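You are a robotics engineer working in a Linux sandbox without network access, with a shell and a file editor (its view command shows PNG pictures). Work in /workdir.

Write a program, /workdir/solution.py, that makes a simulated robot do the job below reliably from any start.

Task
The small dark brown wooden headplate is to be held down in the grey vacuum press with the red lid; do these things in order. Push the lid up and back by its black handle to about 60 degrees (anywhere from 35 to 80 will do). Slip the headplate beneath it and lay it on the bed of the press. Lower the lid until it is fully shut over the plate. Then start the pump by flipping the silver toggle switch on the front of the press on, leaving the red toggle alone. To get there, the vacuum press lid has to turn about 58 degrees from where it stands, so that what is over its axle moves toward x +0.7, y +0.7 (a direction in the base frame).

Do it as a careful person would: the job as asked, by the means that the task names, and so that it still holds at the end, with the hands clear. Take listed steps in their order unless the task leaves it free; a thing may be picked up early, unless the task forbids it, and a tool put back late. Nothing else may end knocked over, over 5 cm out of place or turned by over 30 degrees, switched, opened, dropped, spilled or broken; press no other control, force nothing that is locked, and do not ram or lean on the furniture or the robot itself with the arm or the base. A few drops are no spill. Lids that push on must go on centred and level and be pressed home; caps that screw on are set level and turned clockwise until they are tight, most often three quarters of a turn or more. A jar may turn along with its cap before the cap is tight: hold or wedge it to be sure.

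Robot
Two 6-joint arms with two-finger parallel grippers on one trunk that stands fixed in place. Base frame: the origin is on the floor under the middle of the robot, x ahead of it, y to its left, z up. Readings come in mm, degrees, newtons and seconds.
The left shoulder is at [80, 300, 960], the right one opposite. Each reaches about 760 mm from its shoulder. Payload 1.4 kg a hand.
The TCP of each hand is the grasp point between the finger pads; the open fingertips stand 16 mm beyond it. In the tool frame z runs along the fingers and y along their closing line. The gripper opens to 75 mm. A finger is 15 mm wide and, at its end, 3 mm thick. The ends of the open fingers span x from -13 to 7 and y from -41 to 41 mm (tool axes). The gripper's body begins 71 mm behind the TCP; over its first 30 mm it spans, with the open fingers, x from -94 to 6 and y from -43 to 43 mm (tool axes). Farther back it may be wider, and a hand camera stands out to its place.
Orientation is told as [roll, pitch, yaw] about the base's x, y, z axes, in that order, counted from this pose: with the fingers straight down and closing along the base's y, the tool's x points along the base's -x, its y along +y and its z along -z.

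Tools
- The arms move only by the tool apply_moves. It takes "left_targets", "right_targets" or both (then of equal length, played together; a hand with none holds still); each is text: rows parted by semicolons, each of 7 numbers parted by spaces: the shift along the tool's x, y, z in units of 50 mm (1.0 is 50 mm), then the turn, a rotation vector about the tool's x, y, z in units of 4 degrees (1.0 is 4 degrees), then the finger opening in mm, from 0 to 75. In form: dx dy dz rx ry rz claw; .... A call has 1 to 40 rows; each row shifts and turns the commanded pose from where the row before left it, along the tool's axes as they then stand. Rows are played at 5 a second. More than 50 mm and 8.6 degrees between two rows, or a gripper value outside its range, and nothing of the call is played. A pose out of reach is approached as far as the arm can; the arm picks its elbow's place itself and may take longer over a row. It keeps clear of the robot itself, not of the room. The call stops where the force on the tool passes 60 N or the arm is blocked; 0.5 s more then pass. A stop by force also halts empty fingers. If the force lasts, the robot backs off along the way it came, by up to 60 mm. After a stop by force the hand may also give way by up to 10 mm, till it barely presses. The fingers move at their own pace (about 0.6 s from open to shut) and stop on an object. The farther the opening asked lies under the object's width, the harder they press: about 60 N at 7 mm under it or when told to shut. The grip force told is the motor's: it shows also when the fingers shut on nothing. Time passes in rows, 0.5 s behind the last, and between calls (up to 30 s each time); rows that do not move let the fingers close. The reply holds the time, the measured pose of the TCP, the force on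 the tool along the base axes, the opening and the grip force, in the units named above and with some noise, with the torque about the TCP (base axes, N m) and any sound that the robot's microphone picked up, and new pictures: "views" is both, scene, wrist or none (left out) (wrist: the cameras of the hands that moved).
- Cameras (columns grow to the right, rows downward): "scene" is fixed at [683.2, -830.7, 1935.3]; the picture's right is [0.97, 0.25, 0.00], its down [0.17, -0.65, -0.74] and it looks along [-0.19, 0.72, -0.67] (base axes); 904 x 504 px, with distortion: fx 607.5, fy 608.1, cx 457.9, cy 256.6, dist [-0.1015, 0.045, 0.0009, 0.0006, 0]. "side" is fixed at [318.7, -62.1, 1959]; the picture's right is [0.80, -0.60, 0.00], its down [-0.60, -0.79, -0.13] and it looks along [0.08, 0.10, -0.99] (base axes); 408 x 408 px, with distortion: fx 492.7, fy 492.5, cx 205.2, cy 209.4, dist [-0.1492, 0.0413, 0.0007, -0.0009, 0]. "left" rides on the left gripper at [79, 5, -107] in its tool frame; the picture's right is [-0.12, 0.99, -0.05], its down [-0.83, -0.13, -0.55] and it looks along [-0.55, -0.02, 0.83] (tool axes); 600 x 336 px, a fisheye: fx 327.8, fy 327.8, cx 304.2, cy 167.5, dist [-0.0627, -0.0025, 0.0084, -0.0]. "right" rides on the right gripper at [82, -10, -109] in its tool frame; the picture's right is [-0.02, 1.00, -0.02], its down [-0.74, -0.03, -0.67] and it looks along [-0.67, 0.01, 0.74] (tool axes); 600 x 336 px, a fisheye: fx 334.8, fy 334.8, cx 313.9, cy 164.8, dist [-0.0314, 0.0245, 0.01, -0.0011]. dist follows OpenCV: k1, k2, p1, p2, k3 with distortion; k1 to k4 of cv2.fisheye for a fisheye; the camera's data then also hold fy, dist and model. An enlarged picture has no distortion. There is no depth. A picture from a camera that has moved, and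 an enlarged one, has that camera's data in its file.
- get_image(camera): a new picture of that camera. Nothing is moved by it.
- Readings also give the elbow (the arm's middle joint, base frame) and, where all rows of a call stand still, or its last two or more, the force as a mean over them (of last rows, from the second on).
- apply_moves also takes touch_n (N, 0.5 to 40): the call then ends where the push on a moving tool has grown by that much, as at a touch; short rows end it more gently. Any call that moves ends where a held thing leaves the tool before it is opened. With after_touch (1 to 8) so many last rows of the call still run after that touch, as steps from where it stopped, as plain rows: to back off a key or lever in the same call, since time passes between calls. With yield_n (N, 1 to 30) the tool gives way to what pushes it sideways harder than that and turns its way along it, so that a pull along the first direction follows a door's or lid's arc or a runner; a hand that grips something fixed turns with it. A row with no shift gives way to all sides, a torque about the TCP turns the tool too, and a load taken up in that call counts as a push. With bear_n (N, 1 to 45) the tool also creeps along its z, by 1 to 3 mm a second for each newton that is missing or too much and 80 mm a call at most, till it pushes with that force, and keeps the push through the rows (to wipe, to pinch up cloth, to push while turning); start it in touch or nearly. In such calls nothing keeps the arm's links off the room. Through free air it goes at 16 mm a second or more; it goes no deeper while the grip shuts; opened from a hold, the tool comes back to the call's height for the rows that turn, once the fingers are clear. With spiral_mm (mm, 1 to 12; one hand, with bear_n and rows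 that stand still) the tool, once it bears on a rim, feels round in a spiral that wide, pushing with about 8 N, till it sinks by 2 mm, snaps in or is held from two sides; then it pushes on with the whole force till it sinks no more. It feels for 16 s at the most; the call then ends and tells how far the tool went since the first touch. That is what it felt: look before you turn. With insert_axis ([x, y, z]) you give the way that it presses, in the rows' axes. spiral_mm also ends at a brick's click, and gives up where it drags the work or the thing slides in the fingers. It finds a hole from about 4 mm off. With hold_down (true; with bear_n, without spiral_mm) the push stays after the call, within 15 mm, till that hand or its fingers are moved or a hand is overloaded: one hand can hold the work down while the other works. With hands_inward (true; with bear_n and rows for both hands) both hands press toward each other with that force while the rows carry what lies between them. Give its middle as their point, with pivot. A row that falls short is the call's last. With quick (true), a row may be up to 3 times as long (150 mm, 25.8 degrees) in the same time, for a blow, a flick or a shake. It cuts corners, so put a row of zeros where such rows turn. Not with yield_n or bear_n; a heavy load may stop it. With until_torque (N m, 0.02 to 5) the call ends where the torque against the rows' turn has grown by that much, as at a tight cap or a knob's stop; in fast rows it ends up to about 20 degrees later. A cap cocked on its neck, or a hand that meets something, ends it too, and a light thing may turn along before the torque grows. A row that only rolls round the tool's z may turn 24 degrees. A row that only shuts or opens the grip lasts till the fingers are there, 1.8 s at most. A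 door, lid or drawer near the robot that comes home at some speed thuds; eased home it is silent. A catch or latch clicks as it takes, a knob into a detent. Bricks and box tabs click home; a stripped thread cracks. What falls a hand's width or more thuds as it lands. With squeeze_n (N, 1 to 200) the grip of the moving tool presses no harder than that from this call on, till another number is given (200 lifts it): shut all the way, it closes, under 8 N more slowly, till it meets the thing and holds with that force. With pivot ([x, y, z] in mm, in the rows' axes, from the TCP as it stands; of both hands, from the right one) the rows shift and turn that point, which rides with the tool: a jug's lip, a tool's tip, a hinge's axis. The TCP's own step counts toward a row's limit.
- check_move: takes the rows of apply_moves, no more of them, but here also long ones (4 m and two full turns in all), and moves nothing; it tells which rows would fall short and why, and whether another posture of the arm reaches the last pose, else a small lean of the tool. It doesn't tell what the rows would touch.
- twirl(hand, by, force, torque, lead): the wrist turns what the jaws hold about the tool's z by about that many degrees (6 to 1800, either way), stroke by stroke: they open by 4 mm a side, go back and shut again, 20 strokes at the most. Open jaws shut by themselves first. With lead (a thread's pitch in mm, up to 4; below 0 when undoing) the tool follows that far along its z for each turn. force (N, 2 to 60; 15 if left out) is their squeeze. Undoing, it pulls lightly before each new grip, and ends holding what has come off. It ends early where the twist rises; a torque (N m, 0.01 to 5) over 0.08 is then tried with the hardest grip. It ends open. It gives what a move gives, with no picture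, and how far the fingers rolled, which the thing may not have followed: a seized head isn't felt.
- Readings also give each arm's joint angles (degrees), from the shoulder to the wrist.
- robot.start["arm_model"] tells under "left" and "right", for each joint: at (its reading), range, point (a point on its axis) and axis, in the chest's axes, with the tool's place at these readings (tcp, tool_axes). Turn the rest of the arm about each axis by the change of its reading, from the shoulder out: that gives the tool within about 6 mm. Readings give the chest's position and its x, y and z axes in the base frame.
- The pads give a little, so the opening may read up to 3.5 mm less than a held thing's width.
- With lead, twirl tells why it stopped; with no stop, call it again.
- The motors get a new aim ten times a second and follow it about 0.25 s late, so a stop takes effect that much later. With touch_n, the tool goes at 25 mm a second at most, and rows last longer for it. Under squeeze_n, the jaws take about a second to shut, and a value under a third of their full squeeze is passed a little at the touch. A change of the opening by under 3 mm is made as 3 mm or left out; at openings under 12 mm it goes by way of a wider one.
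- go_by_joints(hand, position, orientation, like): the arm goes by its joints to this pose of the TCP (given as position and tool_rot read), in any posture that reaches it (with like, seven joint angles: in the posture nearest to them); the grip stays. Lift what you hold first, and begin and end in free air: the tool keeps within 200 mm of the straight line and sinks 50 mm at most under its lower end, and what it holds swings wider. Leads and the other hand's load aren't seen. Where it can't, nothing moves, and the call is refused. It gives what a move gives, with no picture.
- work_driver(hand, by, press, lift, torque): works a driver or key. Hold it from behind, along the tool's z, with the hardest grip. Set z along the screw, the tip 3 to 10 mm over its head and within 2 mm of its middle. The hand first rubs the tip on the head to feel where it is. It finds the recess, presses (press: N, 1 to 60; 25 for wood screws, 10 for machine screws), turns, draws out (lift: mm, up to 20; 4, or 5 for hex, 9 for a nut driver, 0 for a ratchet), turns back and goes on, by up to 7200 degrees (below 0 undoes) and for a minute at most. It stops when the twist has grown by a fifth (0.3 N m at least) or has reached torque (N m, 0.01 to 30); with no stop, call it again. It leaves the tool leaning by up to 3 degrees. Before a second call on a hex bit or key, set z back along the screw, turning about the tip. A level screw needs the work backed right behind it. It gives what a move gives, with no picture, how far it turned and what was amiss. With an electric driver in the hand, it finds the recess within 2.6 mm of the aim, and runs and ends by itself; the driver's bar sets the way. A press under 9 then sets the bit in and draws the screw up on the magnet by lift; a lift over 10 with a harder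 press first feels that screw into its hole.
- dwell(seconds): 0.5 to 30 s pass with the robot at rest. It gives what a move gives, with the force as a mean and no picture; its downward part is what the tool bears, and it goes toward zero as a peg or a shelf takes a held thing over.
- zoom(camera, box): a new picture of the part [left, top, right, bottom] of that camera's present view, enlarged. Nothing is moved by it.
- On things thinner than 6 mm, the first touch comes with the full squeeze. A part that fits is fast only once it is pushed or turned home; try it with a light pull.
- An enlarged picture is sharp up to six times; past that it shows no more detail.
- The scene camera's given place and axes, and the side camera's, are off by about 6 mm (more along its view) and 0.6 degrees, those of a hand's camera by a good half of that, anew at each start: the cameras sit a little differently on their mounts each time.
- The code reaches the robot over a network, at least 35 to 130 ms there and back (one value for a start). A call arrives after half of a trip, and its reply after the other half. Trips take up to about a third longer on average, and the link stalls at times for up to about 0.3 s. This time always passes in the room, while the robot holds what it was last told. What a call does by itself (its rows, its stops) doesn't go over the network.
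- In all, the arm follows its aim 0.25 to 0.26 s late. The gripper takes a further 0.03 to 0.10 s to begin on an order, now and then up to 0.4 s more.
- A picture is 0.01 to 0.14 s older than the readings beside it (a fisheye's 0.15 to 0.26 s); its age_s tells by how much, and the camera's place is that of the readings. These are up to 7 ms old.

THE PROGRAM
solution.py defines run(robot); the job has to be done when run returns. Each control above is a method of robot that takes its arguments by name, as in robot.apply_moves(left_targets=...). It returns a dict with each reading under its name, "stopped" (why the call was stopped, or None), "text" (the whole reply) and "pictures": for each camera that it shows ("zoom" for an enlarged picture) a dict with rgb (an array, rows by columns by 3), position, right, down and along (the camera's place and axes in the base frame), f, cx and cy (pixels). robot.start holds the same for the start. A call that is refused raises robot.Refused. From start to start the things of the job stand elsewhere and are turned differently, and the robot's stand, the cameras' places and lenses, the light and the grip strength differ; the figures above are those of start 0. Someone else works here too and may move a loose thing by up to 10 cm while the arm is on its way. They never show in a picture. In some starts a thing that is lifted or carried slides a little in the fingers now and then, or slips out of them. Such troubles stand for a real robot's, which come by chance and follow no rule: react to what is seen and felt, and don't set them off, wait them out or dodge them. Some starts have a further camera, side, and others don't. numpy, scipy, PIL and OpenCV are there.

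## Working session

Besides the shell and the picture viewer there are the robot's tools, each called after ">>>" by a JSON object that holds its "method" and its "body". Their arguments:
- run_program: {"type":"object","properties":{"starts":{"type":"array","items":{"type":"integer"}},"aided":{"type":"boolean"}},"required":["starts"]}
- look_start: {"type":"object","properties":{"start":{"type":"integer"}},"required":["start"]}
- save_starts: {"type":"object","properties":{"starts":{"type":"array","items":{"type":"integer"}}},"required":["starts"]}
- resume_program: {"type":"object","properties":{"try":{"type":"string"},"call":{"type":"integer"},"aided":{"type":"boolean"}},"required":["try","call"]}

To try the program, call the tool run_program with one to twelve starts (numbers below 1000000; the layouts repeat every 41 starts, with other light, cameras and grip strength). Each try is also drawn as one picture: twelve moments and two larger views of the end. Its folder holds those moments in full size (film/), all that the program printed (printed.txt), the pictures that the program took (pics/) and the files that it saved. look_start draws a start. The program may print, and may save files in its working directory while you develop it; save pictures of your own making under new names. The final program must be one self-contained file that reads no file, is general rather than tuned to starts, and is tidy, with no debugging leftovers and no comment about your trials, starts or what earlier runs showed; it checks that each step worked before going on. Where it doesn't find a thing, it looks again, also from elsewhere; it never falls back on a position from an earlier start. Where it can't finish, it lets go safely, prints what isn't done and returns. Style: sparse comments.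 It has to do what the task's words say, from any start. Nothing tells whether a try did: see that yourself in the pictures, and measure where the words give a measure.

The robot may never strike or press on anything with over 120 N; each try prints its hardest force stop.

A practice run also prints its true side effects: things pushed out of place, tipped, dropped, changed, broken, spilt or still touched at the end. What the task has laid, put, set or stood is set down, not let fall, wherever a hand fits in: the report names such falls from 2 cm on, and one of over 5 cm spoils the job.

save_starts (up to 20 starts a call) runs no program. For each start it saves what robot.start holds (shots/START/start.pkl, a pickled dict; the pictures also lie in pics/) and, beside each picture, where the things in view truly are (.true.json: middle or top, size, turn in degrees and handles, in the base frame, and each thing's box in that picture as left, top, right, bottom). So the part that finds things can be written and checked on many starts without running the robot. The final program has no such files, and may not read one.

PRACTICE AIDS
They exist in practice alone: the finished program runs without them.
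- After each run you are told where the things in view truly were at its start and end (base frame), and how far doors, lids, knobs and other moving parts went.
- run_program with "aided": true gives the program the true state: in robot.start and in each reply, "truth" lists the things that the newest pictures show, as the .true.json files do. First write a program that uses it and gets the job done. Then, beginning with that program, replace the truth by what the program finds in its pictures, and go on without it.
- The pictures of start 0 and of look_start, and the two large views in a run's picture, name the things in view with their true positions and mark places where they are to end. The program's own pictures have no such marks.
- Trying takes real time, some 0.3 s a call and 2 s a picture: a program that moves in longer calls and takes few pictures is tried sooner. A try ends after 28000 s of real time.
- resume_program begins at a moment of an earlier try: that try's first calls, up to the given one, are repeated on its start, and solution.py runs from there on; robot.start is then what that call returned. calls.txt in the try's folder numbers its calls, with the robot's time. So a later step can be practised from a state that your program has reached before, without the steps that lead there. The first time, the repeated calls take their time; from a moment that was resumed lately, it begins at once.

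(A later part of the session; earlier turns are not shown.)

```bash
cd /workdir && cat src/d_fit.py src/e_see.py
```

```text
from c_model import *  # build

RED, MAROON, BLACK, PANEL, GREY = (180, 90, 68), (130, 45, 33), (32, 28, 25), (46, 42, 39), (85, 81, 76)
WOOD, WHITE, WALNUT, SHADED = (145, 100, 53), (200, 175, 140), (76, 51, 37), (38, 27, 20)
UNKNOWN_GROUND = 0.35  # weight of an edge that is seen against the room


class Box:
    def __init__(self, part, box, paint):
        self.part, self.paint = part, paint
        self.low, self.high = np.array(box, float)

    def hit(self, eye, rays):
        rays = np.where(np.abs(rays) < 1e-9, 1e-9, rays)
        a, b = (self.low - eye) / rays, (self.high - eye) / rays
        near, far = np.minimum(a, b).max(1), np.maximum(a, b).min(1)
        return np.where((near < far) & (near > 0), near, np.inf)

    def edges(self, eye):
        for k in range(3):
            i, j = (k + 1) % 3, (k + 2) % 3
            for a, b in itertools.product((self.low, self.high), repeat=2):
                start = self.low.copy()
                start[i], start[j] = a[i], b[j]
                end = start.copy()
                end[k] = self.high[k]
                facing = (eye - start) * (2 * start - self.low - self.high) > 0
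                if facing[i] or facing[j]:
                    yield start, end


class Rod:
    def __init__(self, part, ends, radius, paint):
        self.part, self.paint, self.radius = part, paint, radius
        self.start, self.end = np.array(ends, float)
        self.axis, self.length = unit(self.end - self.start), np.linalg.norm(self.end - self.start)

    def hit(self, eye, rays):
        up, rise = (eye - self.start) @ self.axis, rays @ self.axis + 1e-12
        off, flat = eye - self.start - up * self.axis, rays - rise[:, None] * self.axis
        a, b = (flat * flat).sum(1) + 1e-12, flat @ off
        root = np.sqrt(np.maximum(b * b - a * (off @ off - self.radius**2), 0))
        caps = np.array([-up / rise, (self.length - up) / rise])
        near, far = np.maximum((-b - root) / a, caps.min(0)), np.minimum((root - b) / a, caps.max(0))
        return np.where((near < far) & (near > 0), near, np.inf)

    def edges(self, eye):
        side = self.radius * unit(np.cross(self.axis, eye - self.start))
        yield self.start + side, self.end + side
        yield self.start - side, self.end - side
        a = np.linspace(0, 2 * np.pi, int(self.radius) + 8)[:, None]
        for centre in (self.start, self.end):
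            ring = centre + np.cos(a) * side + np.sin(a) * np.cross(self.axis, side)
            yield from zip(ring, ring[1:])


class Fan:
    """Triangles that share their first corner."""

    def __init__(self, part, corners, paint):
        self.part, self.paint, self.corners = part, paint, np.array(corners, float)

    def hit(self, eye, rays):
        near = np.full(len(rays), np.inf)
        for a, b in self.edges(eye):
            mix = rays @ np.linalg.inv(np.array([self.corners[0], a, b]) - eye)
            inside = (mix > 0).all(1)
            near[inside] = np.minimum(near[inside], 1 / mix[inside].sum(1))
        return near

    def edges(self, eye):
        return zip(self.corners[1:], self.corners[2:])


BACKDROP = [
    Box("press", BENCH_BOX, WOOD),
    Box("press", BOARD_BOX, WOOD),
    Box("press", OUTLET_BOX, None),
    Box("press", ((-110, -155, -4), (110, 155, 0)), BLACK),
    Rod("press", (GAUGE + 10 * EX, GAUGE), 35, PANEL),
]
PRESS_SOLIDS = [
    Box("press", ((-130.3, -198.5, BENCH_Z), (130.3, 198.5, BENCH_Z + 1.5)), GREY),
    Box("press", ((-130.5, -178, BENCH_Z + 1.5), (130, 178, -3.7)), GREY),
    Box("press", ((-131, -174.6, BENCH_Z + 1.6), (-125, 174.6, -11)), PANEL),
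    Rod("press", (GAUGE, GAUGE - 0.2 * EX), 32.8, WHITE),
    Rod("press", carry(lever_frame(-THROW, VENT), LEVER_ENDS), 3.9, MAROON),
] + [Box("press", box, BLACK) for box in RIM_BOXES]
LID_SOLIDS = [Box("lid", LID_BOX, RED), Box("lid", DIAPHRAGM_BOX, RED),
              Rod("lid", (BAR - 42.5 * EY, BAR + 42.5 * EY), 4.7, BLACK)]
LID_SOLIDS += [Rod("lid", ((BAR[0], y, LID_TOP), BAR + y * EY), 3.6, BLACK) for y in (-POST, POST)]
FIXTURES = PRESS_SOLIDS + LID_SOLIDS + BACKDROP
PLATE_SOLIDS = [Box("plate", (-PLATE_HALF, PLATE_HALF), WALNUT)]
BEDDED_PLATE_SOLIDS = [Box("plate", (PLATE_HALF * [-1, -1, 0.99], PLATE_HALF), WALNUT),
                       Box("plate", (-PLATE_HALF, PLATE_HALF * [1, 1, 0.99]), SHADED)]
FINGER_OUTLINE = np.array([(7, 0, -63), (7, 23.2, -63), (7, 23.1, -50.3), (7, 7.3, -12), (7, 2.7, 14.2),
                           (7, 0.4, 16), (-5.5, 0, 16), (-42, 2.5, -19), (-75, 4.8, -50)])


def finger_solids(gap):
    return [Fan("hand", (FINGER_OUTLINE + gap / 2 * EY) * [1, side, 1], PANEL) for side in (1, -1)]


def cast(solids, poses, rays):
    """Distance to, and index of, the first solid along each ray from the camera."""
    local = {part: (inv(t)[:3, 3], rays @ t[:3, :3]) for part, t in poses.items()}
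    hits = np.array([s.hit(*local[s.part]) for s in solids])
    return hits.min(0), np.where(np.isfinite(hits.min(0)), hits.argmin(0), -1)


class Outline:
    """The visible edge points of a set of solids, each with the colour step expected across it."""

    def __init__(self, view, traced, others, poses, spacing=6.0, border=4):
        solids = traced + others
        points, tangents, owners = [np.zeros((0, 3))], [np.zeros((0, 3))], []
        for n, solid in enumerate(traced):
            pose = poses[solid.part]
            run = 0.0
            for start, end in solid.edges(inv(pose)[:3, 3]):
                dense = np.linspace(start, end, int(np.linalg.norm(end - start) / 1.5) + 2)
                steps = np.linalg.norm(np.diff(view.pixels(carry(pose, dense)), axis=0), axis=1)
                marks = np.r_[run, run + np.cumsum(steps)]
                run = marks[-1]
                chosen = ((dense[1:] + dense[:-1]) / 2)[np.diff(marks // spacing) > 0]
                points.append(chosen)
                tangents.append(np.tile(unit(end - start), (len(chosen), 1)))
                owners += [n] * len(chosen)
        self.points, self.owner = np.vstack(points), np.array(owners, int)
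        self.part = np.array([s.part for s in solids])[self.owner]
        seen = self.placed(poses)
        pixels = view.pixels(seen)
        along = unit(view.pixels(self.placed(poses, self.points + np.vstack(tangents))) - pixels)
        self.normal = along[:, ::-1] * [1, -1]
        keep = view.holds(pixels, border) & (seen[:, 2] > 15)
        self.step, self.weight = np.zeros((len(keep), 3)), np.zeros(len(keep))
        if keep.any():
            keep[keep] = sample(view.hidden, pixels[keep][None])[0] == 0
        if keep.any():
            at, normal, depth = pixels[keep], self.normal[keep], np.linalg.norm(seen[keep], axis=1)
            paints = tones([s.paint or [np.nan] * 3 for s in solids] + [WOOD])
            (far_a, a), (far_b, b) = (cast(solids, poses, view.rays(at + d * normal)) for d in (1.5, -1.5))
            self.step[keep] = step = np.nan_to_num(paints[a] - paints[b])
            self.weight[keep] = np.where(np.minimum(a, b) < 0, UNKNOWN_GROUND, 1)
            clear = cast(solids, poses, unit(seen[keep]))[0] > depth - 2.5
            own = (a == self.owner[keep]) | (b == self.owner[keep])
            keep[keep] = clear & own & (np.linalg.norm(step, axis=1) > 0.2)
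        for name in ("points", "owner", "part", "normal", "step", "weight"):
            setattr(self, name, getattr(self, name)[keep])
        self.size = np.linalg.norm(self.step, axis=1)
        self.weight *= np.minimum(self.size / 0.7, 1)

    def placed(self, poses, points=None):
        points = self.points if points is None else points
        out = np.zeros_like(points)
        for part, pose in poses.items():
            out[self.part == part] = carry(pose, points[self.part == part])
        return out

    def match(self, steps):
        """How well colour steps (..., point, 3) agree with the expected ones, 0 to 1."""
        along = (steps * self.step).sum(-1) / self.size
        likeness = np.maximum(along, 0) / np.sqrt((steps * steps).sum(-1) + 1e-6)
        return np.tanh(2.2 * along / self.size) * likeness**2


class Fit:
    """Lays the edges of the traced solids over a picture. place(p) gives each part's pose in the
    camera's frame, for numbers p that are expected to be 0 with a deviation of 1."""

    def __init__(self, view, traced, others, place, count):
        self.view, self.traced, self.others, self.place = view, traced, others, place
        self.p, self.spread, self.outline = np.zeros(count), np.eye(count), None
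        self.score, self.share, self.found = -np.inf, 0.0, np.zeros(0, bool)
        for p in [self.p] + self.guesses():
            self.refine(p)

    def slopes(self, outline, p):
        seen = outline.placed(self.place(p))
        return seen, np.array([(outline.placed(self.place(p + 0.01 * e)) - seen) / 0.01 for e in np.eye(len(p))])

    def guesses(self):
        """Annealed random search, from blurred edges to sharp ones."""
        view, rng = self.view, np.random.default_rng(1)
        outline = Outline(view, self.traced, self.others, self.place(self.p), 11.0, -25)
        if len(outline.points) < 8:
            return []
        seen, slopes = self.slopes(outline, self.p)
        moves = ((view.pixels(seen + 0.01 * slopes) - view.pixels(seen)) * outline.normal).sum(-1) / 0.01
        stiffness = moves @ moves.T / moves.shape[1]
        cloud = self.p + 1.3 * rng.normal(size=(1500, len(self.p)))
        for blur in (10, 7, 5, 3.5, 2.5):
            pixels = view.pixels(seen + np.tensordot(cloud - self.p, slopes, 1))
            slope = sample(view.gradient(blur), pixels)
            steps = slope[..., :3] * outline.normal[:, :1] + slope[..., 3:] * outline.normal[:, 1:]
            shown = view.holds(pixels, 2) & (sample(view.hidden, pixels) == 0)
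            score = np.where(shown, outline.match(steps), 0.25) @ outline.weight / outline.weight.sum()
            best = cloud[np.argsort(0.003 * (cloud * cloud).sum(1) - score)[:60]]
            jitter = np.linalg.cholesky(np.linalg.inv(4 * np.eye(len(self.p)) + stiffness * (2.2 / blur)**2))
            cloud = np.vstack([best, np.repeat(best, 10, 0) + rng.normal(size=(600, len(self.p))) @ jitter.T])
        picks = []
        for p in best:
            if all((p - other) @ stiffness @ (p - other) > 16 for other in picks):
                picks.append(p)
        return picks[:3]

    def refine(self, p):
        view = self.view
        for round_, reach in enumerate((10, 7, 5, 3, 3)):
            if round_ in (0, 3):
                outline = Outline(view, self.traced, self.others, self.place(p))
                if len(outline.points) < 8:
                    return
            seen, slopes = self.slopes(outline, p)
            pixels = view.pixels(seen)
            offset, strength = self.nearest_edges(outline, pixels, reach)
            moves = (((view.pixels(seen + 0.01 * slopes) - pixels) * outline.normal).sum(-1) / 0.01).T
            change = np.zeros(len(p))
            for scale in (reach / 2, reach / 3, reach / 4):
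                weight = outline.weight * strength / (1 + ((offset - moves @ change) / scale)**2)**2 / 4
                spread = np.linalg.inv(moves.T * weight @ moves + np.eye(len(p)))
                change = spread @ (moves.T @ (weight * offset) - p)
            p = p + change
        found = (np.abs(offset - moves @ change) < 1.6) & (strength > 0.3)
        score = outline.weight @ (found - 0.4) - 0.5 * p @ p
        if score > self.score:
            self.p, self.score, self.spread, self.outline, self.found = p, score, spread, outline, found
            self.share = outline.weight @ found / outline.weight.sum()

    def nearest_edges(self, outline, pixels, reach):
        offsets = np.arange(-reach - 2, reach + 2.1, 0.5)
        at = pixels + offsets[:, None, None] * outline.normal
        across = outline.normal[:, ::-1] * [1.2, -1.2]
        rgb = sum(sample(self.view.smooth, at + k * across) for k in (-1, 0, 1)) / 3
        tone = tones(rgb)
        match = outline.match(tone[8:] - tone[:-8])
        offsets = offsets[4:-4]
        sharp = np.linalg.norm(rgb[6:-2] - rgb[2:-6], axis=-1)
        pick = (match * np.sqrt(sharp) * np.exp(-0.5 * (offsets[:, None] / reach)**2)).argmax(0)
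        near = np.abs(offsets[:, None] - offsets[pick]) <= 1.5
        weight = np.maximum(sharp * near - 0.6 * (sharp * near).max(0), 0) + 1e-9
        return offsets @ weight / weight.sum(0), match[pick, np.arange(len(pick))]

    def support(self, solids):
        """How many edge points of these solids were found, and their share of the visible ones."""
        if self.outline is None:
            return 0, 0.0
        own = np.isin(self.outline.owner, [self.traced.index(s) for s in solids])
        return self.found[own].sum(), self.found[own].sum() / max(own.sum(), 1)
from d_fit import *  # build

HANDS = ("left", "right")
CAMERA_DOUBT = (7, 7, 14, 0.6, 0.6, 0.6)
PRESS_DOUBT = (20, 20, 20, 0.01, 0.01, 4)
ARM_DOUBTS = {"joints": (0.8, 0.8, 0.5, 3.5, 2.2, 3.5), "stand": (1.8, 2.5, 1.8, 0.35, 0.3, 0.5),
              "lens": (2.5, 3.2, 5, 0.3, 0.3, 0.3)}
ARM_DRIFTS = {"joints": (0.12, 0.12, 0.12, 0.3, 0.3, 0.3), "stand": (0.8, 0.8, 0.8, 0, 0, 0)}


class Survey:
    """Kalman estimate of how far the press, the cameras and the joints are from where they are read."""

    def __init__(self):
        doubts = {"press": PRESS_DOUBT, "scene": CAMERA_DOUBT, "side": CAMERA_DOUBT}
        doubts.update({(hand, kind): d for hand in HANDS for kind, d in ARM_DOUBTS.items()})
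        self.slot = {name: slice(6 * n, 6 * n + 6) for n, name in enumerate(doubts)}
        self.cov = np.diag(np.concatenate(list(doubts.values()))**2)
        self.state = np.zeros(len(self.cov))
        self.guess = np.eye(4)

    def error(self, name, state=None):
        return (self.state if state is None else state)[self.slot[name]]

    def press(self, state=None):
        return self.guess @ from_step(self.error("press", state))

    def loosen(self, hand, amount):
        for kind, drift in ARM_DRIFTS.items():
            slot = self.slot[hand, kind]
            self.cov[slot, slot] += amount * np.diag(np.square(drift))

    def modes(self, pose):
        """The six changes of state, one deviation each, that move pose(state)."""
        back = inv(pose(self.state))
        slope = np.array([to_step(pose(self.state + 0.01 * e) @ back) for e in np.eye(len(self.state))]).T / 0.01
        return self.cov @ slope.T @ np.linalg.inv(np.linalg.cholesky(slope @ self.cov @ slope.T)).T

    def learn(self, modes, fit):
        self.state = self.state + modes @ fit.p[:6]
        self.cov = self.cov - modes @ (np.eye(6) - fit.spread[:6, :6]) @ modes.T


def flatten(view, plane, low, high, cell):
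    """The picture seen square-on over part of a plane: tones, their camera points and which are in view."""
    x, y = np.meshgrid(np.arange(low[0], high[0], cell), np.arange(low[1], high[1], cell))
    points = carry(plane, np.stack([x, y, 0 * x], -1))
    pixels = view.pixels(points)
    shown = view.holds(pixels) & (sample(view.hidden, pixels) == 0)
    shown &= unit(points)[..., 2] > (0.2 if view.fisheye else 0.55)
    return tones(sample(view.smooth, pixels)), points, shown


def rectangles(value, shown, half, low, cell, count):
    """Poses and strengths of the rectangles in which value stands out most from all around them."""
    border = 3.5 * cell
    reach = int((np.hypot(*half) + 1.5 * border) / cell)
    grid = np.stack(np.meshgrid(*[np.arange(-reach, reach + 1) * cell] * 2), -1)
    layers = (np.stack([np.ones_like(value), value, value**2], -1) * shown[..., None]).astype(np.float32)

    def patch(mask):
        sums = cv2.filter2D(layers, -1, (mask / mask.sum()).astype(np.float32), borderType=cv2.BORDER_CONSTANT)
        share = np.maximum(sums[..., 0], 1e-3)
        return share, sums[..., 1] / share, sums[..., 2] / share

    yaws, scores = np.arange(0, 180, 7.5), []
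    for yaw in yaws:
        local = grid @ turn(2, yaw)[:2, :2]
        out = np.abs(local) - half
        share, mean, square = patch(out.max(-1) < -cell / 2)
        level = np.sqrt(np.maximum(square - mean**2, 0)) + 0.04
        score = 0
        for k, sign in itertools.product((0, 1), (-1, 1)):
            strip = (out[..., k] > cell / 2) & (out[..., k] < border) & (out[..., 1 - k] < 0)
            seen, around, _ = patch(strip & (sign * local[..., k] > 0))
            score = score + np.sqrt(seen) * np.arcsinh((mean - around) / level) / 4
        scores.append(np.where(share > 0.3, score * np.sqrt(share), 0))
    best, turned, found = np.max(scores, 0), np.argmax(scores, 0), []
    for _ in range(count):
        row, column = np.unravel_index(best.argmax(), best.shape)
        at = (low[0] + column * cell, low[1] + row * cell, 0)
        if best[row, column] > 0.35:
            found.append(frame(turn(2, yaws[turned[row, column]]), at))
        cv2.circle(best, (int(column), int(row)), int(np.mean(half) / cell), 0, -1)
    return found


def search_press(view, height):
    """Pose of the press, from a red rectangle of the lid's size near the given height, and its score."""
    plane, low, cell = shift(0, 0, height + LID_TOP), (-500, -1400), 10.0
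    tone, _, shown = flatten(view, inv(view.pose) @ plane, low, (1200, 1400), cell)
    best = (0.0, None)
    for spot in rectangles(tone @ [0, 1, -0.6], shown, LID_HALF, low, cell, 3):
        for yaw in (0, 180):
            guess = shift(0, 0, height) @ spot @ frame(turn(2, yaw))
            if inv(guess)[0, 3] > 0:
                continue

            def place(p, seen=inv(view.pose) @ guess):
                pose = seen @ from_step(p[:6] * [14, 14, 18, 0.6, 0.6, 4])
                return {"press": pose, "lid": pose @ lid_frame(2 * p[6])}

            fit = Fit(view, PRESS_SOLIDS + LID_SOLIDS, BACKDROP, place, 7)
            if fit.share > 0.5 and fit.score > best[0]:
                pose = view.pose @ place(fit.p)["press"]
                best = (fit.score, frame(turn(2, heading(pose)), pose[:3, 3]))
    return best


def plate_contrast(inside):
    return unit(tones(WALNUT) - tones(PANEL if inside else WOOD))


def plate_spots(view, poses, inside):
    """Likely poses of the plate, in the press frame, on the bench or (inside) on the bed."""
    floor, low, high = (0, (-104, -149), (104, 149)) if inside else (BENCH_Z, (-188, -380), (198, 348))
    plane, cell = shift(0, 0, floor + PLATE_HALF[2]), 4.0
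    tone, points, shown = flatten(view, poses["press"] @ plane, low, high, cell)
    points = points.reshape(-1, 3)
    depth, behind = cast(FIXTURES, poses, unit(points))
    ground = [n for n, solid in enumerate(FIXTURES) if solid.paint == (BLACK if inside else WOOD)]
    shown &= ((depth > np.linalg.norm(points, axis=1)) & np.isin(behind, ground)).reshape(shown.shape)
    spots = rectangles(tone @ plate_contrast(inside), shown, PLATE_HALF[:2], low, cell, 3)
    return [plane @ spot for spot in spots if inside or spot[0, 3] < 0 or abs(spot[1, 3]) > 200]


def plate_stands_out(view, poses, inside):
    """Whether enough of the plate's top is in view, and differs from the ground around it as walnut would."""
    x, y = (a.ravel() for a in np.meshgrid(np.arange(-86, 87, 4), np.arange(-50, 51, 4)))
    out = np.maximum(np.abs(x) - PLATE_HALF[0], np.abs(y) - PLATE_HALF[1])
    points = carry(poses["plate"], np.c_[x, y, np.where(out < 0, 1, -1) * PLATE_HALF[2]])
    pixels = view.pixels(points)
    shown = view.holds(pixels) & (sample(view.hidden, pixels[None])[0] == 0) & (points[:, 2] > 15)
    shown &= cast(PLATE_SOLIDS + FIXTURES, poses, unit(points))[0] > np.linalg.norm(points, axis=1) - 2
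    value = tones(sample(view.smooth, pixels[None])[0]) @ plate_contrast(inside)
    top, ground = value[shown & (out < -3)], value[shown & (out > 5)]
    if len(top) < 0.2 * np.sum(out < -3) or len(ground) < 10:
        return False
    return np.median(top) - np.median(ground) > 1.3 * (top.std() + 0.02)


def read_gauge(view, press):
    """The vacuum in kPa that the gauge's red needle shows, or None if it isn't made out."""
    dial = press @ frame(np.column_stack([-EY, EZ, -EX]), GAUGE)
    scale = np.arange(-10, 110, 0.5)
    spokes = turn(2, 225 - 2.7 * scale)[:, None, :, 0] * np.arange(10, 24, 0.5)[:, None]
    pixels = view.pixels(carry(dial, spokes.reshape(-1, 3))).reshape(len(scale), -1, 2)
    redness = tones(sample(view.smooth, pixels))[..., 1].mean(1)
    redness = np.convolve(redness - np.median(redness), np.ones(7) / 7, "same")
    peak = redness.argmax()
    rival = redness[np.abs(scale - scale[peak]) > 10].max()
    return scale[peak] if view.holds(pixels).all() and redness[peak] > max(2 * rival, 0.03) else None
```

```bash
cd /workdir && cp -r src src_v5 && ls runs 2>/dev/null | tail -12; ls; cat lg; cat src/z_dbg.py
```

```text
025_start45
025_start51
025_start58
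026_start10
027_start102
027_start45
027_start82
027_start84
027_start85
027_start87
027_start89
027_start94
build.py
cands.pkl
dbg.txt
dev.py
e1.py
ed.py
lg
lq
mk
mont.py
o1
o1.txt
o2
o2.txt
off.py
pics
plates.pkl
runs
shots
solution.py
src
src_v1
src_v2
src_v3
src_v4
src_v5
start0
t1.py
t10.py
t11.py
t12.py
t13.py
t14.py
t15.py
t16.py
t17.py
t18.py
t19.py
t2.py
t20.py
t21.py
t22.py
t23.py
t24.py
t25.py
t26.py
t27.py
t28.py
t29.py
t3.py
t30.py
t31.py
t32.py
t33.py
t34.py
t35.py
t36.py
t37.py
t38.py
t39.py
t4.py
t40.py
t41.py
t42.py
t43.py
t44.py
t45.py
t46.py
t47.py
t48.py
t49.py
t5.py
t50.py
t51.py
t52.py
t53.py
t54.py
t55.py
t56.py
t57.py
t58.py
t59.py
t6.py
t60.out
t60.py
t7.py
t8.py
t9.py
tab.py
v
#!/bin/bash
# usage: lg run start [from] [count]
grep -v "   fit \|TEXT \['stops so far[^']*'\]" runs/$1_start$2/dbg.txt | sed -e "s/array//g; s/the commanded pose is now the measured one//; s/  */ /g; s/\[ /[/g; s/ \]/]/g" | awk -v a=${3:-0} '$1>=a' | cut -c1-${W:-170} | head -${4:-200}
import pickle,time,traceback,sys
np.set_printoptions(precision=1,suppress=True,linewidth=200)
_F=open('dbg.txt','w');_S={'n':0,'calls':0,'clock':0,'T':{},'P':None,'job':None,'pics':[]}
def _log(*a): print('%3d %5.1f'%(_S['calls'],_S['clock']),*a,file=_F,flush=True)
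def _truth():
    T=_S['T']
    if not T: return ''
    o=''
    if 'vacuum press lid' in T: o+=' [lid %.1f'%T['vacuum press lid']['now']
    if 'vacuum press pump switch' in T: o+=' sw %.0f'%T['vacuum press pump switch']['now']
    if 'walnut headplate' in T and _S['P'] is not None:
        p=T['walnut headplate'];L=inv(_S['P'])@frame(turn(2,p['yaw']),p['centre']);o+=' pl %s %.0f'%(L[:3,3],heading(L))
    return o+']'
class _Robot:
    def __init__(s,r):
        s.r=r;s.start=r.start;s.Refused=r.Refused
        if 'truth' in r.start:
            T=_S['T']={t['name']:t for t in r.start['truth']}
            L=T['vacuum press lid'];a=unit(L['axis']);R=np.array([[a[1],a[0],0],[-a[0],a[1],0],[0,0,1]]);_S['P']=frame(R,np.array(L['pivot'])-R@HINGE)
    def __getattr__(s,name):
        def call(**k):
            r=getattr(s.r,name)(**k);_S['calls']+=1;_S['clock']=r.get('clock',_S['clock'])
            _S['T'].update({t['name']:t for t in r.get('truth',[])})
            ex=[l for l in r['text'].split('\n') if l and not l.startswith(('left_','right_','chest','clock','left joints','right joints'))]
            if ex and name in('apply_moves','dwell'): _log('   TEXT',ex)
            if name=='apply_moves':
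                h='left' if 'left_targets' in k else 'right'
                if np.linalg.norm(r[h+'_ft_force'])>28: _log('   FORCE',r[h+'_ft_force'])
            return r
        return call
_fit=Fit.__init__
def _fit2(s,view,traced,others,place,count,*a,**k):
    _fit(s,view,traced,others,place,count,*a,**k);kind=traced[0].part
    who=sys._getframe(1).f_code.co_name
    if who=='search_press' or (kind=='plate' and sys._getframe(2).f_code.co_name=='spot_plate' and s.share<.4): return
    if not hasattr(view,'dbg'):
        _S['n']+=1;view.n=_S['n'];view.dbg=(255*(view.rgb[...,::-1]/255.)**.7).astype(np.uint8).copy()
    _log('   fit',view.n,kind,'%.2f'%s.share,int(s.found.sum()),'|p| %.1f'%np.linalg.norm(s.p))
    if s.outline is not None:
        for p,f in zip(view.pixels(s.outline.placed(place(s.p))),s.found): cv2.circle(view.dbg,tuple((p*16).astype(int)),14,((0,255,0) if kind=='press' else (255,255,0)) if f else (255,0,255),-1,cv2.LINE_AA,4)
    cv2.imwrite('f%03d.jpg'%view.n,view.dbg)
Fit.__init__=_fit2
def _wrap(cls,name,before=None,after=None):
    f=getattr(cls,name,None)
    if f is None: return
    def g(s,*a,**k):
        if before: before(s,*a,**k)
        try: r=f(s,*a,**k)
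        except Setback as e:
            if name=='settle' or name=='play': _log('  !!',e,to_step(inv(a[0])@s.here()) if name=='settle' else '')
            raise
        if after: after(s,r,*a,**k)
        return r
    setattr(cls,name,g)
_wrap(Arm,'settle',after=lambda s,r,p,*a,**k:_log('  settle',p[:3,3],'miss',to_step(inv(p)@s.here())))
_wrap(Arm,'push',after=lambda s,r,q,f,*a:_log('    push',f,'at',s.here()[:3,3],'off',(s.here()-inv(s.survey.press())@s.chain.tool(q))[:3,3],'F',np.array(s.read('ft_force'))@s.survey.press()[:3,:3],s.read('finger_gap'),_truth()))
_L=open('lag.txt','w')
def _b3(s,*a): _S['q0']=s.chain.solve(s.as_read());_S['a0']=s.chain.solve(s.aim)
def _a3(s,r,aims): print(_S['calls'],s.hand,sys._getframe(3).f_code.co_name,int(s.load is not None),*np.r_[s.chain.solve(s.as_read()),s.lag(),s.chain.solve(s.as_read())-_S['q0'],np.diff(np.vstack([_S['a0'],aims])[-4:],axis=0).sum(0)].round(2),file=_L,flush=True)
_wrap(Arm,'play',_b3,_a3)
_wrap(Arm,'withdraw',after=lambda s,r:_log('  out',s.here()[:3,3],_truth()))
_wrap(Arm,'line',after=lambda s,r,p,*a:a and _log('  line',p[:3,3],'miss',to_step(inv(p)@s.here()),_truth()))
_wrap(Arm,'grip',after=lambda s,r,*a,**k:_log('  grip',a,r))
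_wrap(Cell,'travel',after=lambda s,r,arm,*a,**k:_log('  travel',arm.hand,arm.here()[:3,3],arm.joints().round(),_truth()))
_wrap(Job,'carry_to',after=lambda s,r,arm,p:_log('  carry',arm.hand,arm.here()[:3,3],'to',p[:3,3],arm.joints().round(),_truth()))
def _b(s,src,*a,**k): _S['was']=src.here() if src in s.arms else None
_wrap(Cell,'look',_b,lambda s,r,src,*a,**k:_log('  look',getattr(src,'hand',src),'lid %.1f/%.1f'%(s.lid,s.lid_doubt),'' if _S['was'] is None else ('jump',(src.here()-_S['was'])[:3,3],s.survey.error((src.hand,'joints'))),_truth()))
for _n in('spot_plate','check_plate'): _wrap(Job,_n,after=lambda s,r,*a,**k:_log('  plate',r,None if s.plate is None else (s.plate[:3,3],round(heading(s.plate),1).item()),_truth()))
def _b2(s,arm,*a): _S['was']=arm.load
_wrap(Job,'check_load',_b2,lambda s,r,arm,*a:_log('  load',to_step(inv(_S['was'])@arm.load),(arm.here()@arm.load)[:3,3],_truth()))
_wrap(Job,'best_stroke',after=lambda s,r,*a,**k:_log(' stroke',*(r and (r.arm.hand,r.first,r.last,round(float(r.cost),1)) or [None])))
for _n in('raise_hands','open_lid','load_plate','shut_lid','start_pump','leave','back_off'): _wrap(Job,_n,lambda s,*a,_n=_n:_log(_n.upper(),'cpu %.0f'%time.process_time(),_truth()))
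def _dump(s,*a):
    import copy
    j={k:v for k,v in s.__dict__.items() if k not in('robot','arms','cameras','survey')}
    pickle.dump((j,s.survey.__dict__,[{k:(v if k!='reading' else {a:b for a,b in v.items() if a not in('pictures','truth')}) for k,v in a.__dict__.items() if k not in('robot','survey','chain')} for a in s.arms]),open('s%03d.pkl'%_S['calls'],'wb'))
for _n in('back_off','load_plate'): _wrap(Job,_n,_dump)
_pp=plan_plate
def plan_plate(c,*a):
    m=_pp(c,*a);_log(' plan',m and (round(float(m.cost),1),m.arm.hand,m.grip[:3,3],m.grip[:3,2],None if m.goal is None else (m.goal[:3,3],round(heading(m.goal))),m[4:]));return m
_rg=read_gauge
def read_gauge(*a):
    r=_rg(*a);_log('  gauge',r,_truth());return r
_run=run
def run(robot):
    try: _run(_Robot(robot))
    except Exception: traceback.print_exc(file=_F);_F.flush();raise
    _log('END cpu %.0f'%time.process_time())
```

```bash
cd /workdir && ./lg 027 85 0 75 | grep -v "look\|settle"; echo; ./lg 027 84 0 75 | grep -v "look\|settle"
```

```text
 2 0.0 RAISE_HANDS cpu 5 [lid -0.0 sw -0 pl [51.7 268.7 -107.] -40]
 4 8.1 OPEN_LID cpu 5 [lid -0.0 sw -0 pl [51.7 268.7 -107.] -40]
 6 8.1 stroke left [-0.2 16. -4. -10. 90.] [58. 16. 36. -50. 90.] 15.3
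 7 14.9 travel right [-746.1 -66.4 121.3] [-0. -30. 105. 75. -0. 0.] [lid -0.0 sw -0 pl [51.7 268.7 -107.] -40]
 8 17.1 travel left [-220.9 157.1 114.3] [-8. -7. 94. 57. -3. -15.] [lid -0.0 sw -0 pl [51.7 268.7 -107.] -40]
 11 21.8 travel left [-150.7 196. 110.5] [6. -8. 96. 55. 16. 54.] [lid -0.0 sw -0 pl [51.7 268.7 -107.] -40]
 13 22.9 stroke left [-0.1 8. -2. -10. 90.] [56. 8. 33. -50. 90.] 12.3
 14 25.0 grip (10.0,) 9.1
 16 36.0 travel left [-147.2 15.5 66.1] [-29. 38. 102. -57. -72. 96.] [lid -0.0 sw -0 pl [51.7 268.7 -107.] -40]
 27 45.4 line [-117.1 10.6 67.4] miss [-0.7 0.3 0.3 0.2 -0.2 0.2] [lid -0.0 sw -0 pl [51.7 268.7 -107.] -40]
 28 46.4 grip (5.5,) 8.4
 29 47.1 push [2. 0. -0.1] at [-116.3 9.9 67.9] off [0.4 0.1 0.1] F [-2.6 1.3 0.9] 8.4 [lid -0.0 sw -0 pl [51.7 268.7 -107.] -40]
 30 49.1 push [4.4 -0. -0.9] at [-115.6 10.3 67.9] off [1. -0.6 -3.1] F [-5. -2.6 0.5] 8.4 [lid -0.0 sw -0 pl [51.7 268.7 -107.] -40]
 31 50.2 push [4.5 0. -0.3] at [-115.6 10.3 67.8] off [0.5 -0.6 -2.1] F [-5.3 -0.2 1.3] 8.4 [lid -0.0 sw -0 pl [51.7 268.7 -107.] -40]
 32 51.4 push [4.6 0. 0.3] at [-115.5 10.3 67.9] off [0.2 -0.6 -1.9] F [-6.7 -0.2 0.1] 8.4 [lid -0.0 sw -0 pl [51.7 268.7 -107.] -40]
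 33 52.4 push [4.7 0. 1.] at [-115.5 10.3 68.3] off [-0.1 -0.6 -1.5] F [-6.3 0.2 -3.2] 8.4 [lid -0.0 sw -0 pl [51.7 268.7 -107.] -40]
 34 53.5 push [4.9 0. 1.7] at [-115.4 10.4 68.3] off [-0.2 -0.6 -2.4] F [-5.8 -3. -1.1] 8.4 [lid -0.0 sw -0 pl [51.7 268.7 -107.] -40]
 35 54.5 push [5. 0. 2.5] at [-115.5 10.3 68.4] off [-0.4 -0.6 -2.2] F [-5.1 -0.4 -3.5] 8.4 [lid -0.0 sw -0 pl [51.7 268.7 -107.] -40]
 36 55.6 push [5.2 0. 3.4] at [-115.4 10.4 68.5] off [-0.3 -0.6 -2.2] F [-5.7 -1. -2.8] 8.4 [lid 0.0 sw -0 pl [51.7 268.7 -107.] -40]
 37 56.8 push [5.3 0. 4.4] at [-115.6 10.4 68.8] off [-0.5 -0.6 -1.8] F [-5.3 -1.2 -5.2] 8.4 [lid 0.0 sw -0 pl [51.7 268.7 -107.] -40]
 38 58.0 push [5.5 0. 5.4] at [-115.2 10.7 69.7] off [-0.1 -0.3 -1.] F [-6.3 -1.1 -5.3] 8.4 [lid 0.2 sw -0 pl [51.7 268.7 -107.] -40]
 39 59.1 push [5.6 0. 5.6] at [-115.2 10.7 69.8] off [-0.3 -0.4 -1.8] F [-6.1 -0.6 -5.6] 8.4 [lid 0.2 sw -0 pl [51.7 268.7 -107.] -40]
 40 60.3 push [5.8 0. 6.8] at [-115.2 10.9 71.] off [-0.2 -0.2 -0.6] F [-5.6 -1.2 -7.] 8.4 [lid 0.3 sw -0 pl [51.7 268.7 -107.] -40]
 41 61.6 push [5.8 0. 6.8] at [-114.6 10.8 72.8] off [0.1 -0.3 -0.6] F [-5.9 -3.5 -6.7] 8.4 [lid 0.9 sw -0 pl [51.7 268.7 -107.] -40]
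 42 63.4 push [6. 0. 6.8] at [-114. 10.8 77.8] off [-0.1 -0.5 0.8] F [-5.7 -2.9 -6.3] 8.4 [lid 2.1 sw -0 pl [51.7 268.7 -107.] -40]
 43 65.8 push [6.1 0. 6.2] at [-111.8 11.6 87.9] off [0.2 -0.3 1.8] F [-4.5 -10.2 -6.3] 8.4 [lid 4.6 sw -0 pl [51.7 268.7 -107.] -40]
 44 68.1 push [6.3 0. 5.4] at [-109.1 12.4 98.1] off [-0.3 -0.3 -0.5] F [-6.6 -1.2 -5.] 8.0 [lid 7.1 sw -0 pl [51.7 268.7 -107.] -40]
 45 70.1 push [6.5 0. 4.8] at [-105.8 13.1 109.6] off [-1.1 -0.4 -1.3] F [-7.8 -0.4 -5.5] 8.0 [lid 10.0 sw -0 pl [51.7 268.7 -107.] -40]
 46 71.9 push [6.8 0. 4.5] at [-101.4 13.8 120.6] off [-0.8 -0.4 -1.7] F [-10.3 3.8 -5.7] 8.0 [lid 12.8 sw -0 pl [51.7 268.7 -107.] -40]
 47 73.7 push [7. 0. 4.2] at [-95.6 14.7 134.7] off [-0. -0.1 1.4] F [-7.3 -3.8 -3.3] 7.6 [lid 16.5 sw -0 pl [51.7 268.7 -107.] -40]
 48 75.7 push [7.1 -0. 3.4] at [-88.9 15.8 148.] off [0.5 0.2 2.2] F [-8.8 0.4 -3.4] 7.6 [lid 20.1 sw -0 pl [51.7 268.7 -107.] -40]
 49 77.8 push [6.9 0. 2.5] at [-81.3 16.4 160.5] off [1.1 -0. 2.6] F [-8.5 -0.3 -2.1] 7.2 [lid 23.6 sw -0 pl [51.7 268.7 -107.] -40]
 50 80.0 push [6.7 0. 1.6] at [-73.1 16.8 172.1] off [1.5 -0.3 2.5] F [-10.8 5.6 -3.5] 7.2 [lid 27.1 sw -0 pl [51.7 268.7 -107.] -40]
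 51 82.3 push [6.4 0. 0.7] at [-65.8 17.3 181.8] off [0.3 -0.6 1.1] F [-10.2 3.6 -1.5] 7.2 [lid 30.0 sw -0 pl [51.7 268.7 -107.] -40]
 52 84.5 push [6.1 0. 0.] at [-57.1 18.4 191.9] off [0.5 -0.2 1.3] F [-9.4 2.7 -0.] 7.2 [lid 33.1 sw -0 pl [51.7 268.7 -107.] -40]
 53 87.0 TEXT ['stopped in row 8 (left hand): the held thing left the tool; ']
 54 87.8 push [5.8 0. -0.6] at [-36.3 25.5 194.7] off [12.2 6.3 -5.4] F [-5.5 4.1 -0.1] 9.9 [lid 35.8 sw -0 pl [51.7 268.7 -107.] -40]
 54 87.8 BACK_OFF cpu 8 [lid 35.8 sw -0 pl [51.7 268.7 -107.] -40]
 55 88.5 push [0. 0. 0.] at [-36.6 25.1 194.5] off [-0.3 -0.5 -0.2] F [-3.5 4.3 -0.2] 9.9 [lid 35.8 sw -0 pl [51.7 268.7 -107.] -40]
 56 90.1 grip (17.880000000000003,) 17.9
 57 91.3 out [-57.9 30.4 182.5] [lid 29.1 sw -0 pl [51.7 268.7 -107.] -40]
 57 91.3 OPEN_LID cpu 8 [lid 29.1 sw -0 pl [51.7 268.7 -107.] -40]
 59 91.3 stroke left [28.9 8. 8. -10. 90.] [56. 8. 33. -50. 90.] 12.2
 60 93.6 grip (10.0,) 10.3
 61 95.6 TEXT ['stopped in row 6 (left hand): the held thing left the tool; ']
 62 99.7 TEXT ['heard: thud']
 62 99.7 travel left [-99.7 22.3 216.5] [-23. 28. 69. 9. -66. 73.] [lid -0.0 sw -0 pl [51.7 268.7 -107.] -40]
 65 101.7 BACK_OFF cpu 10 [lid -0.0 sw -0 pl [51.7 268.7 -107.] -40]
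 65 101.7 OPEN_LID cpu 10 [lid -0.0 sw -0 pl [51.7 268.7 -107.] -40]
 67 101.7 stroke left [-0.1 8. -2. -10. 90.] [56. 8. 33. -50. 90.] 12.5
 68 109.7 travel left [-146.2 13. 70.] [-29. 39. 101. -59. -72. 98.] [lid -0.0 sw -0 pl [51.7 268.7 -107.] -40]
 79 119.7 line [-117.1 10.6 67.4] miss [0.2 0.8 -0.5 -0. -0. 0.5] [lid -0.0 sw -0 pl [51.7 268.7 -107.] -40]
 80 120.8 grip (5.5,) 8.0

 2 0.0 RAISE_HANDS cpu 5 [lid -0.0 sw -0 pl [-116.9 271.6 -107.] 128]
 4 8.6 OPEN_LID cpu 5 [lid -0.0 sw -0 pl [-116.9 271.6 -107.] 128]
 6 8.6 stroke right [-0.2 -8. -3. 0. 90.] [56. -8. 27. 0. 90.] 8.5
 7 16.1 travel left [-302.6 466.9 117.8] [-0. -31. 105. 75. 0. -0.] [lid -0.0 sw -0 pl [-116.9 271.6 -107.] 128]
 8 19.8 travel right [-259.1 3.3 124.9] [21. -14. 99. 56. -12. -6.] [lid -0.0 sw -0 pl [-116.9 271.6 -107.] 128]
 11 25.1 travel right [-239.6 70.8 152.4] [31. 0. 77. 70. 5. 63.] [lid -0.0 sw -0 pl [-116.9 271.6 -107.] 128]
 13 26.2 stroke right [-0.1 -8. -3. 0. 90.] [56. -8. 27. 0. 90.] 8.7
 14 28.7 grip (10.0,) 9.2
 16 42.0 travel right [-146.5 -8.5 61.8] [19. 2. 157. -72. 13. 89.] [lid -0.0 sw -0 pl [-116.9 271.6 -107.] 128]
 28 51.9 line [-116.1 -8.8 67.2] miss [-0.6 -3.9 -4.9 0.4 -0. -0.1] [lid -0.0 sw -0 pl [-116.9 271.6 -107.] 128]
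 29 52.7 push [0. 0. 0.] at [-121. -9.3 63.1] off [-0.3 0.1 0.] F [-3.8 0.3 4.4] 9.2 [lid -0.0 sw -0 pl [-116.9 271.6 -107.] 128]
 30 53.8 out [-147.9 -10.7 61.6] [lid -0.0 sw -0 pl [-116.9 271.6 -107.] 128]
 39 61.6 line [-116.1 -8.8 67.2] miss [0.7 0.3 -1.8 -0.2 -0. -0.1] [lid -0.0 sw -0 pl [-116.9 271.6 -107.] 128]
 40 62.6 grip (5.5,) 9.0
 41 63.3 push [2. 0. -0.1] at [-117.5 -8.5 67.] off [0.1 -0.5 -0.1] F [-9.1 -0.2 1.7] 9.0 [lid -0.0 sw -0 pl [-116.9 271.6 -107.] 128]
 42 65.9 push [4.4 0. -0.9] at [-117.4 -9.2 66.9] off [-0.6 -0.5 -3.] F [-12.7 0.3 0.5] 8.8 [lid 0.0 sw -0 pl [-116.9 271.6 -107.] 128]
 43 67.3 push [4.5 0. -0.3] at [-117.3 -9.3 67.2] off [-0.3 -0.5 -1.8] F [-12. -0.5 -0.8] 8.8 [lid 0.0 sw -0 pl [-116.9 271.6 -107.] 128]
 44 68.4 push [4.6 0. 0.3] at [-117.3 -9.3 67.2] off [-0.3 -0.6 -1.8] F [-13.3 -1.6 0.9] 9.0 [lid 0.0 sw -0 pl [-116.9 271.6 -107.] 128]
 45 69.6 push [4.8 0. 1.] at [-117.1 -9.3 67.8] off [-0.2 -0.5 -1.2] F [-13.5 -0.4 -0.2] 9.0 [lid 0.0 sw -0 pl [-116.9 271.6 -107.] 128]
 46 71.0 push [4.9 0. 1.7] at [-117.2 -9.1 68.2] off [-0.5 -0.4 -1.7] F [-12.3 0.2 -2.4] 9.0 [lid 0.0 sw -0 pl [-116.9 271.6 -107.] 128]
 47 72.3 push [5.1 0. 2.5] at [-117.2 -9.2 68.5] off [-0.4 -0.5 -1.4] F [-12.9 -0.8 -1.3] 9.0 [lid 0.0 sw -0 pl [-116.9 271.6 -107.] 128]
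 48 73.7 push [5.2 0. 3.4] at [-117.1 -9.3 69.3] off [-0.4 -0.6 -1.6] F [-13.2 -0.9 -3.2] 9.0 [lid 0.1 sw -0 pl [-116.9 271.6 -107.] 128]
 49 75.1 push [5.5 0. 4.3] at [-117.1 -9.3 70.9] off [-0.5 -0.6 -0.9] F [-10.6 -0.3 -5.5] 9.0 [lid 0.3 sw -0 pl [-116.9 271.6 -107.] 128]
 50 76.8 push [5.5 0. 4.2] at [-116.6 -9.5 72.8] off [-0.4 -0.8 -1.8] F [-10.9 -0. -8.4] 9.0 [lid 0.7 sw -0 pl [-116.9 271.6 -107.] 128]
 51 78.2 push [5.6 0. 4.3] at [-116.4 -9.3 74.2] off [-0.5 -0.5 -2.1] F [-10.2 -0.2 -6.7] 9.0 [lid 1.1 sw -0 pl [-116.9 271.6 -107.] 128]
 52 79.2 push [5.6 0. 4.4] at [-116.3 -9.3 75.4] off [-0.6 -0.5 -1.9] F [-11.7 0.5 -7.4] 9.0 [lid 1.4 sw -0 pl [-116.9 271.6 -107.] 128]
 53 80.1 push [5.6 0. 4.5] at [-115.8 -9.3 76.] off [-0.1 -0.6 -2.2] F [-16.1 0.2 -7.4] 9.0 [lid 1.5 sw -0 pl [-116.9 271.6 -107.] 128]
 54 81.7 push [5.9 0. 5.6] at [-115.1 -9.3 81.2] off [0.4 -0.6 3.] F [-11.9 0.6 -9.5] 8.8 [lid 2.8 sw -0 pl [-116.9 271.6 -107.] 128]
 55 84.7 push [6. 0. 5.] at [-112.9 -9.4 90.5] off [1.1 -0.7 5.] F [-9. 0.9 -7.5] 8.6 [lid 5.3 sw -0 pl [-116.9 271.6 -107.] 128]
 56 88.2 push [6. 0. 4.2] at [-109.7 -9.3 102.] off [1.3 -0.6 4.7] F [-9.4 0.2 -6.] 8.4 [lid 8.2 sw -0 pl [-116.9 271.6 -107.] 128]
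 57 91.4 push [6. 0. 3.3] at [-106.4 -9.5 111.1] off [1. -0.7 2.3] F [-11.5 0.4 -5.1] 8.4 [lid 10.6 sw -0 pl [-116.9 271.6 -107.] 128]
 58 94.0 push [6. 0. 2.6] at [-101.6 -9.4 122.8] off [1.1 -0.7 1.9] F [-11.4 0.4 -4.5] 8.4 [lid 13.7 sw -0 pl [-116.9 271.6 -107.] 128]
 59 96.3 push [6. 0. 1.9] at [-96.4 -9.5 133.8] off [0.8 -0.7 1.] F [-12. 0.1 -2.9] 8.4 [lid 16.7 sw -0 pl [-116.9 271.6 -107.] 128]
 60 98.5 push [5.9 0. 1.2] at [-89.7 -9.2 146.6] off [1.4 -0.5 2.3] F [-11.4 -0.4 -1.8] 8.2 [lid 20.3 sw -0 pl [-116.9 271.6 -107.] 128]
 61 100.9 push [5.8 0. 0.6] at [-84.8 -9.6 154.7] off [-0.8 -0.9 -1.7] F [-12.9 -0.3 -1.7] 8.2 [lid 22.6 sw -0 pl [-116.9 271.6 -107.] 128]
 62 102.8 push [5.8 0. 0.2] at [-79.6 -9.4 163.4] off [-2.4 -0.7 -2.9] F [-12.4 -0.2 -2.8] 8.2 [lid 25.0 sw -0 pl [-116.9 271.6 -107.] 128]
 63 104.6 push [5.9 0. 0.1] at [-72.3 -9.1 172.8] off [-0.6 -0.4 -1.] F [-14.6 -0.7 -4.5] 8.2 [lid 27.9 sw -0 pl [-116.9 271.6 -107.] 128]
 64 106.8 push [5.9 0. -0.2] at [-65.1 -9. 182.8] off [-1.1 -0.3 -0.4] F [-10.4 -1.9 -4.6] 8.0 [lid 30.9 sw -0 pl [-116.9 271.6 -107.] 128]
 65 108.9 push [5.8 0. -0.5] at [-57.4 -9.2 190.9] off [-1.2 -0.5 -1.5] F [-11.7 0.9 -0.8] 8.0 [lid 33.6 sw -0 pl [-116.9 271.6 -107.] 128]
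 66 111.1 push [5.8 0. -0.7] at [-48.9 -9.4 199.5] off [-0.7 -0.6 -0.8] F [-12.7 0.3 -2.1] 8.0 [lid 36.5 sw -0 pl [-116.9 271.6 -107.] 128]
 67 113.5 push [5.8 0. -1.1] at [-38.5 -8.9 209.1] off [0.8 -0.2 0.7] F [-10.1 -0.2 -1.5] 7.3 [lid 40.2 sw -0 pl [-116.9 271.6 -107.] 128]
 68 116.2 push [5.4 0. -1.6] at [-28.1 -9.2 217.3] off [0.5 -0.4 0.1] F [-10.4 -0.7 -1.6] 7.1 [lid 43.4 sw -0 pl [-116.9 271.6 -107.] 128]
 69 119.2 push [5.1 0. -2.] at [-17.5 -8.9 224.6] off [-0.2 -0.1 -0.8] F [-10.3 0.1 -2.1] 6.9 [lid 46.6 sw -0 pl [-116.9 271.6 -107.] 128]
 70 122.2 push [4.9 0. -2.4] at [-6.7 -8.8 231.3] off [-0.4 -0.1 -0.9] F [-10.1 0.1 -0.4] 6.7 [lid 49.7 sw -0 pl [-116.9 271.6 -107.] 128]
 71 125.4 push [4.7 0. -2.7] at [4.6 -9. 237.8] off [-0.4 -0.3 -0.6] F [-9.3 0.2 -0.2] 6.5 [lid 52.9 sw -0 pl [-116.9 271.6 -107.] 128]
 72 128.7 push [4.5 0. -2.9] at [13. -8.8 242.] off [-0.3 -0.1 -0.4] F [-5.1 0.2 3.2] 6.5 [lid 55.2 sw -0 pl [-116.9 271.6 -107.] 128]
 73 131.3 push [4.4 0. -3.] at [15.3 -8.7 242.9] off [-0.6 0.1 -0.6] F [-10.8 -0.7 -0.2] 6.5 [lid 55.8 sw -0 pl [-116.9 271.6 -107.] 128]
 74 132.7 push [4.5 0. -2.9] at [15.8 -8.7 243.2] off [-1. 0. -0.5] F [-9.5 -0.4 -0.4] 6.5 [lid 55.9 sw -0 pl [-116.9 271.6 -107.] 128]
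 75 133.8 push [0. 0. 2.] at [15. -7.9 246.1] off [-0.8 0.8 2.9] F [-9.1 -0.4 -8.] 6.5 [lid 56.0 sw -0 pl [-116.9 271.6 -107.] 128]
 76 135.5 TEXT ['stopped in row 4 (right hand): the held thing left the tool; ']
 77 136.5 out [-4.9 -9.8 298.5] [lid 55.0 sw -0 pl [-116.9 271.6 -107.] 128]
 79 137.6 OPEN_LID cpu 11 [lid 55.0 sw -0 pl [-116.9 271.6 -107.] 128]
 81 137.6 LOAD_PLATE cpu 12 [lid 55.0 sw -0 pl [-116.9 271.6 -107.] 128]
 85 149.0 travel right [-361.2 -124.7 115.6] [0. -30. 105. 75. 0. 0.] [lid 55.0 sw -0 pl [-116.9 271.6 -107.] 128]
```

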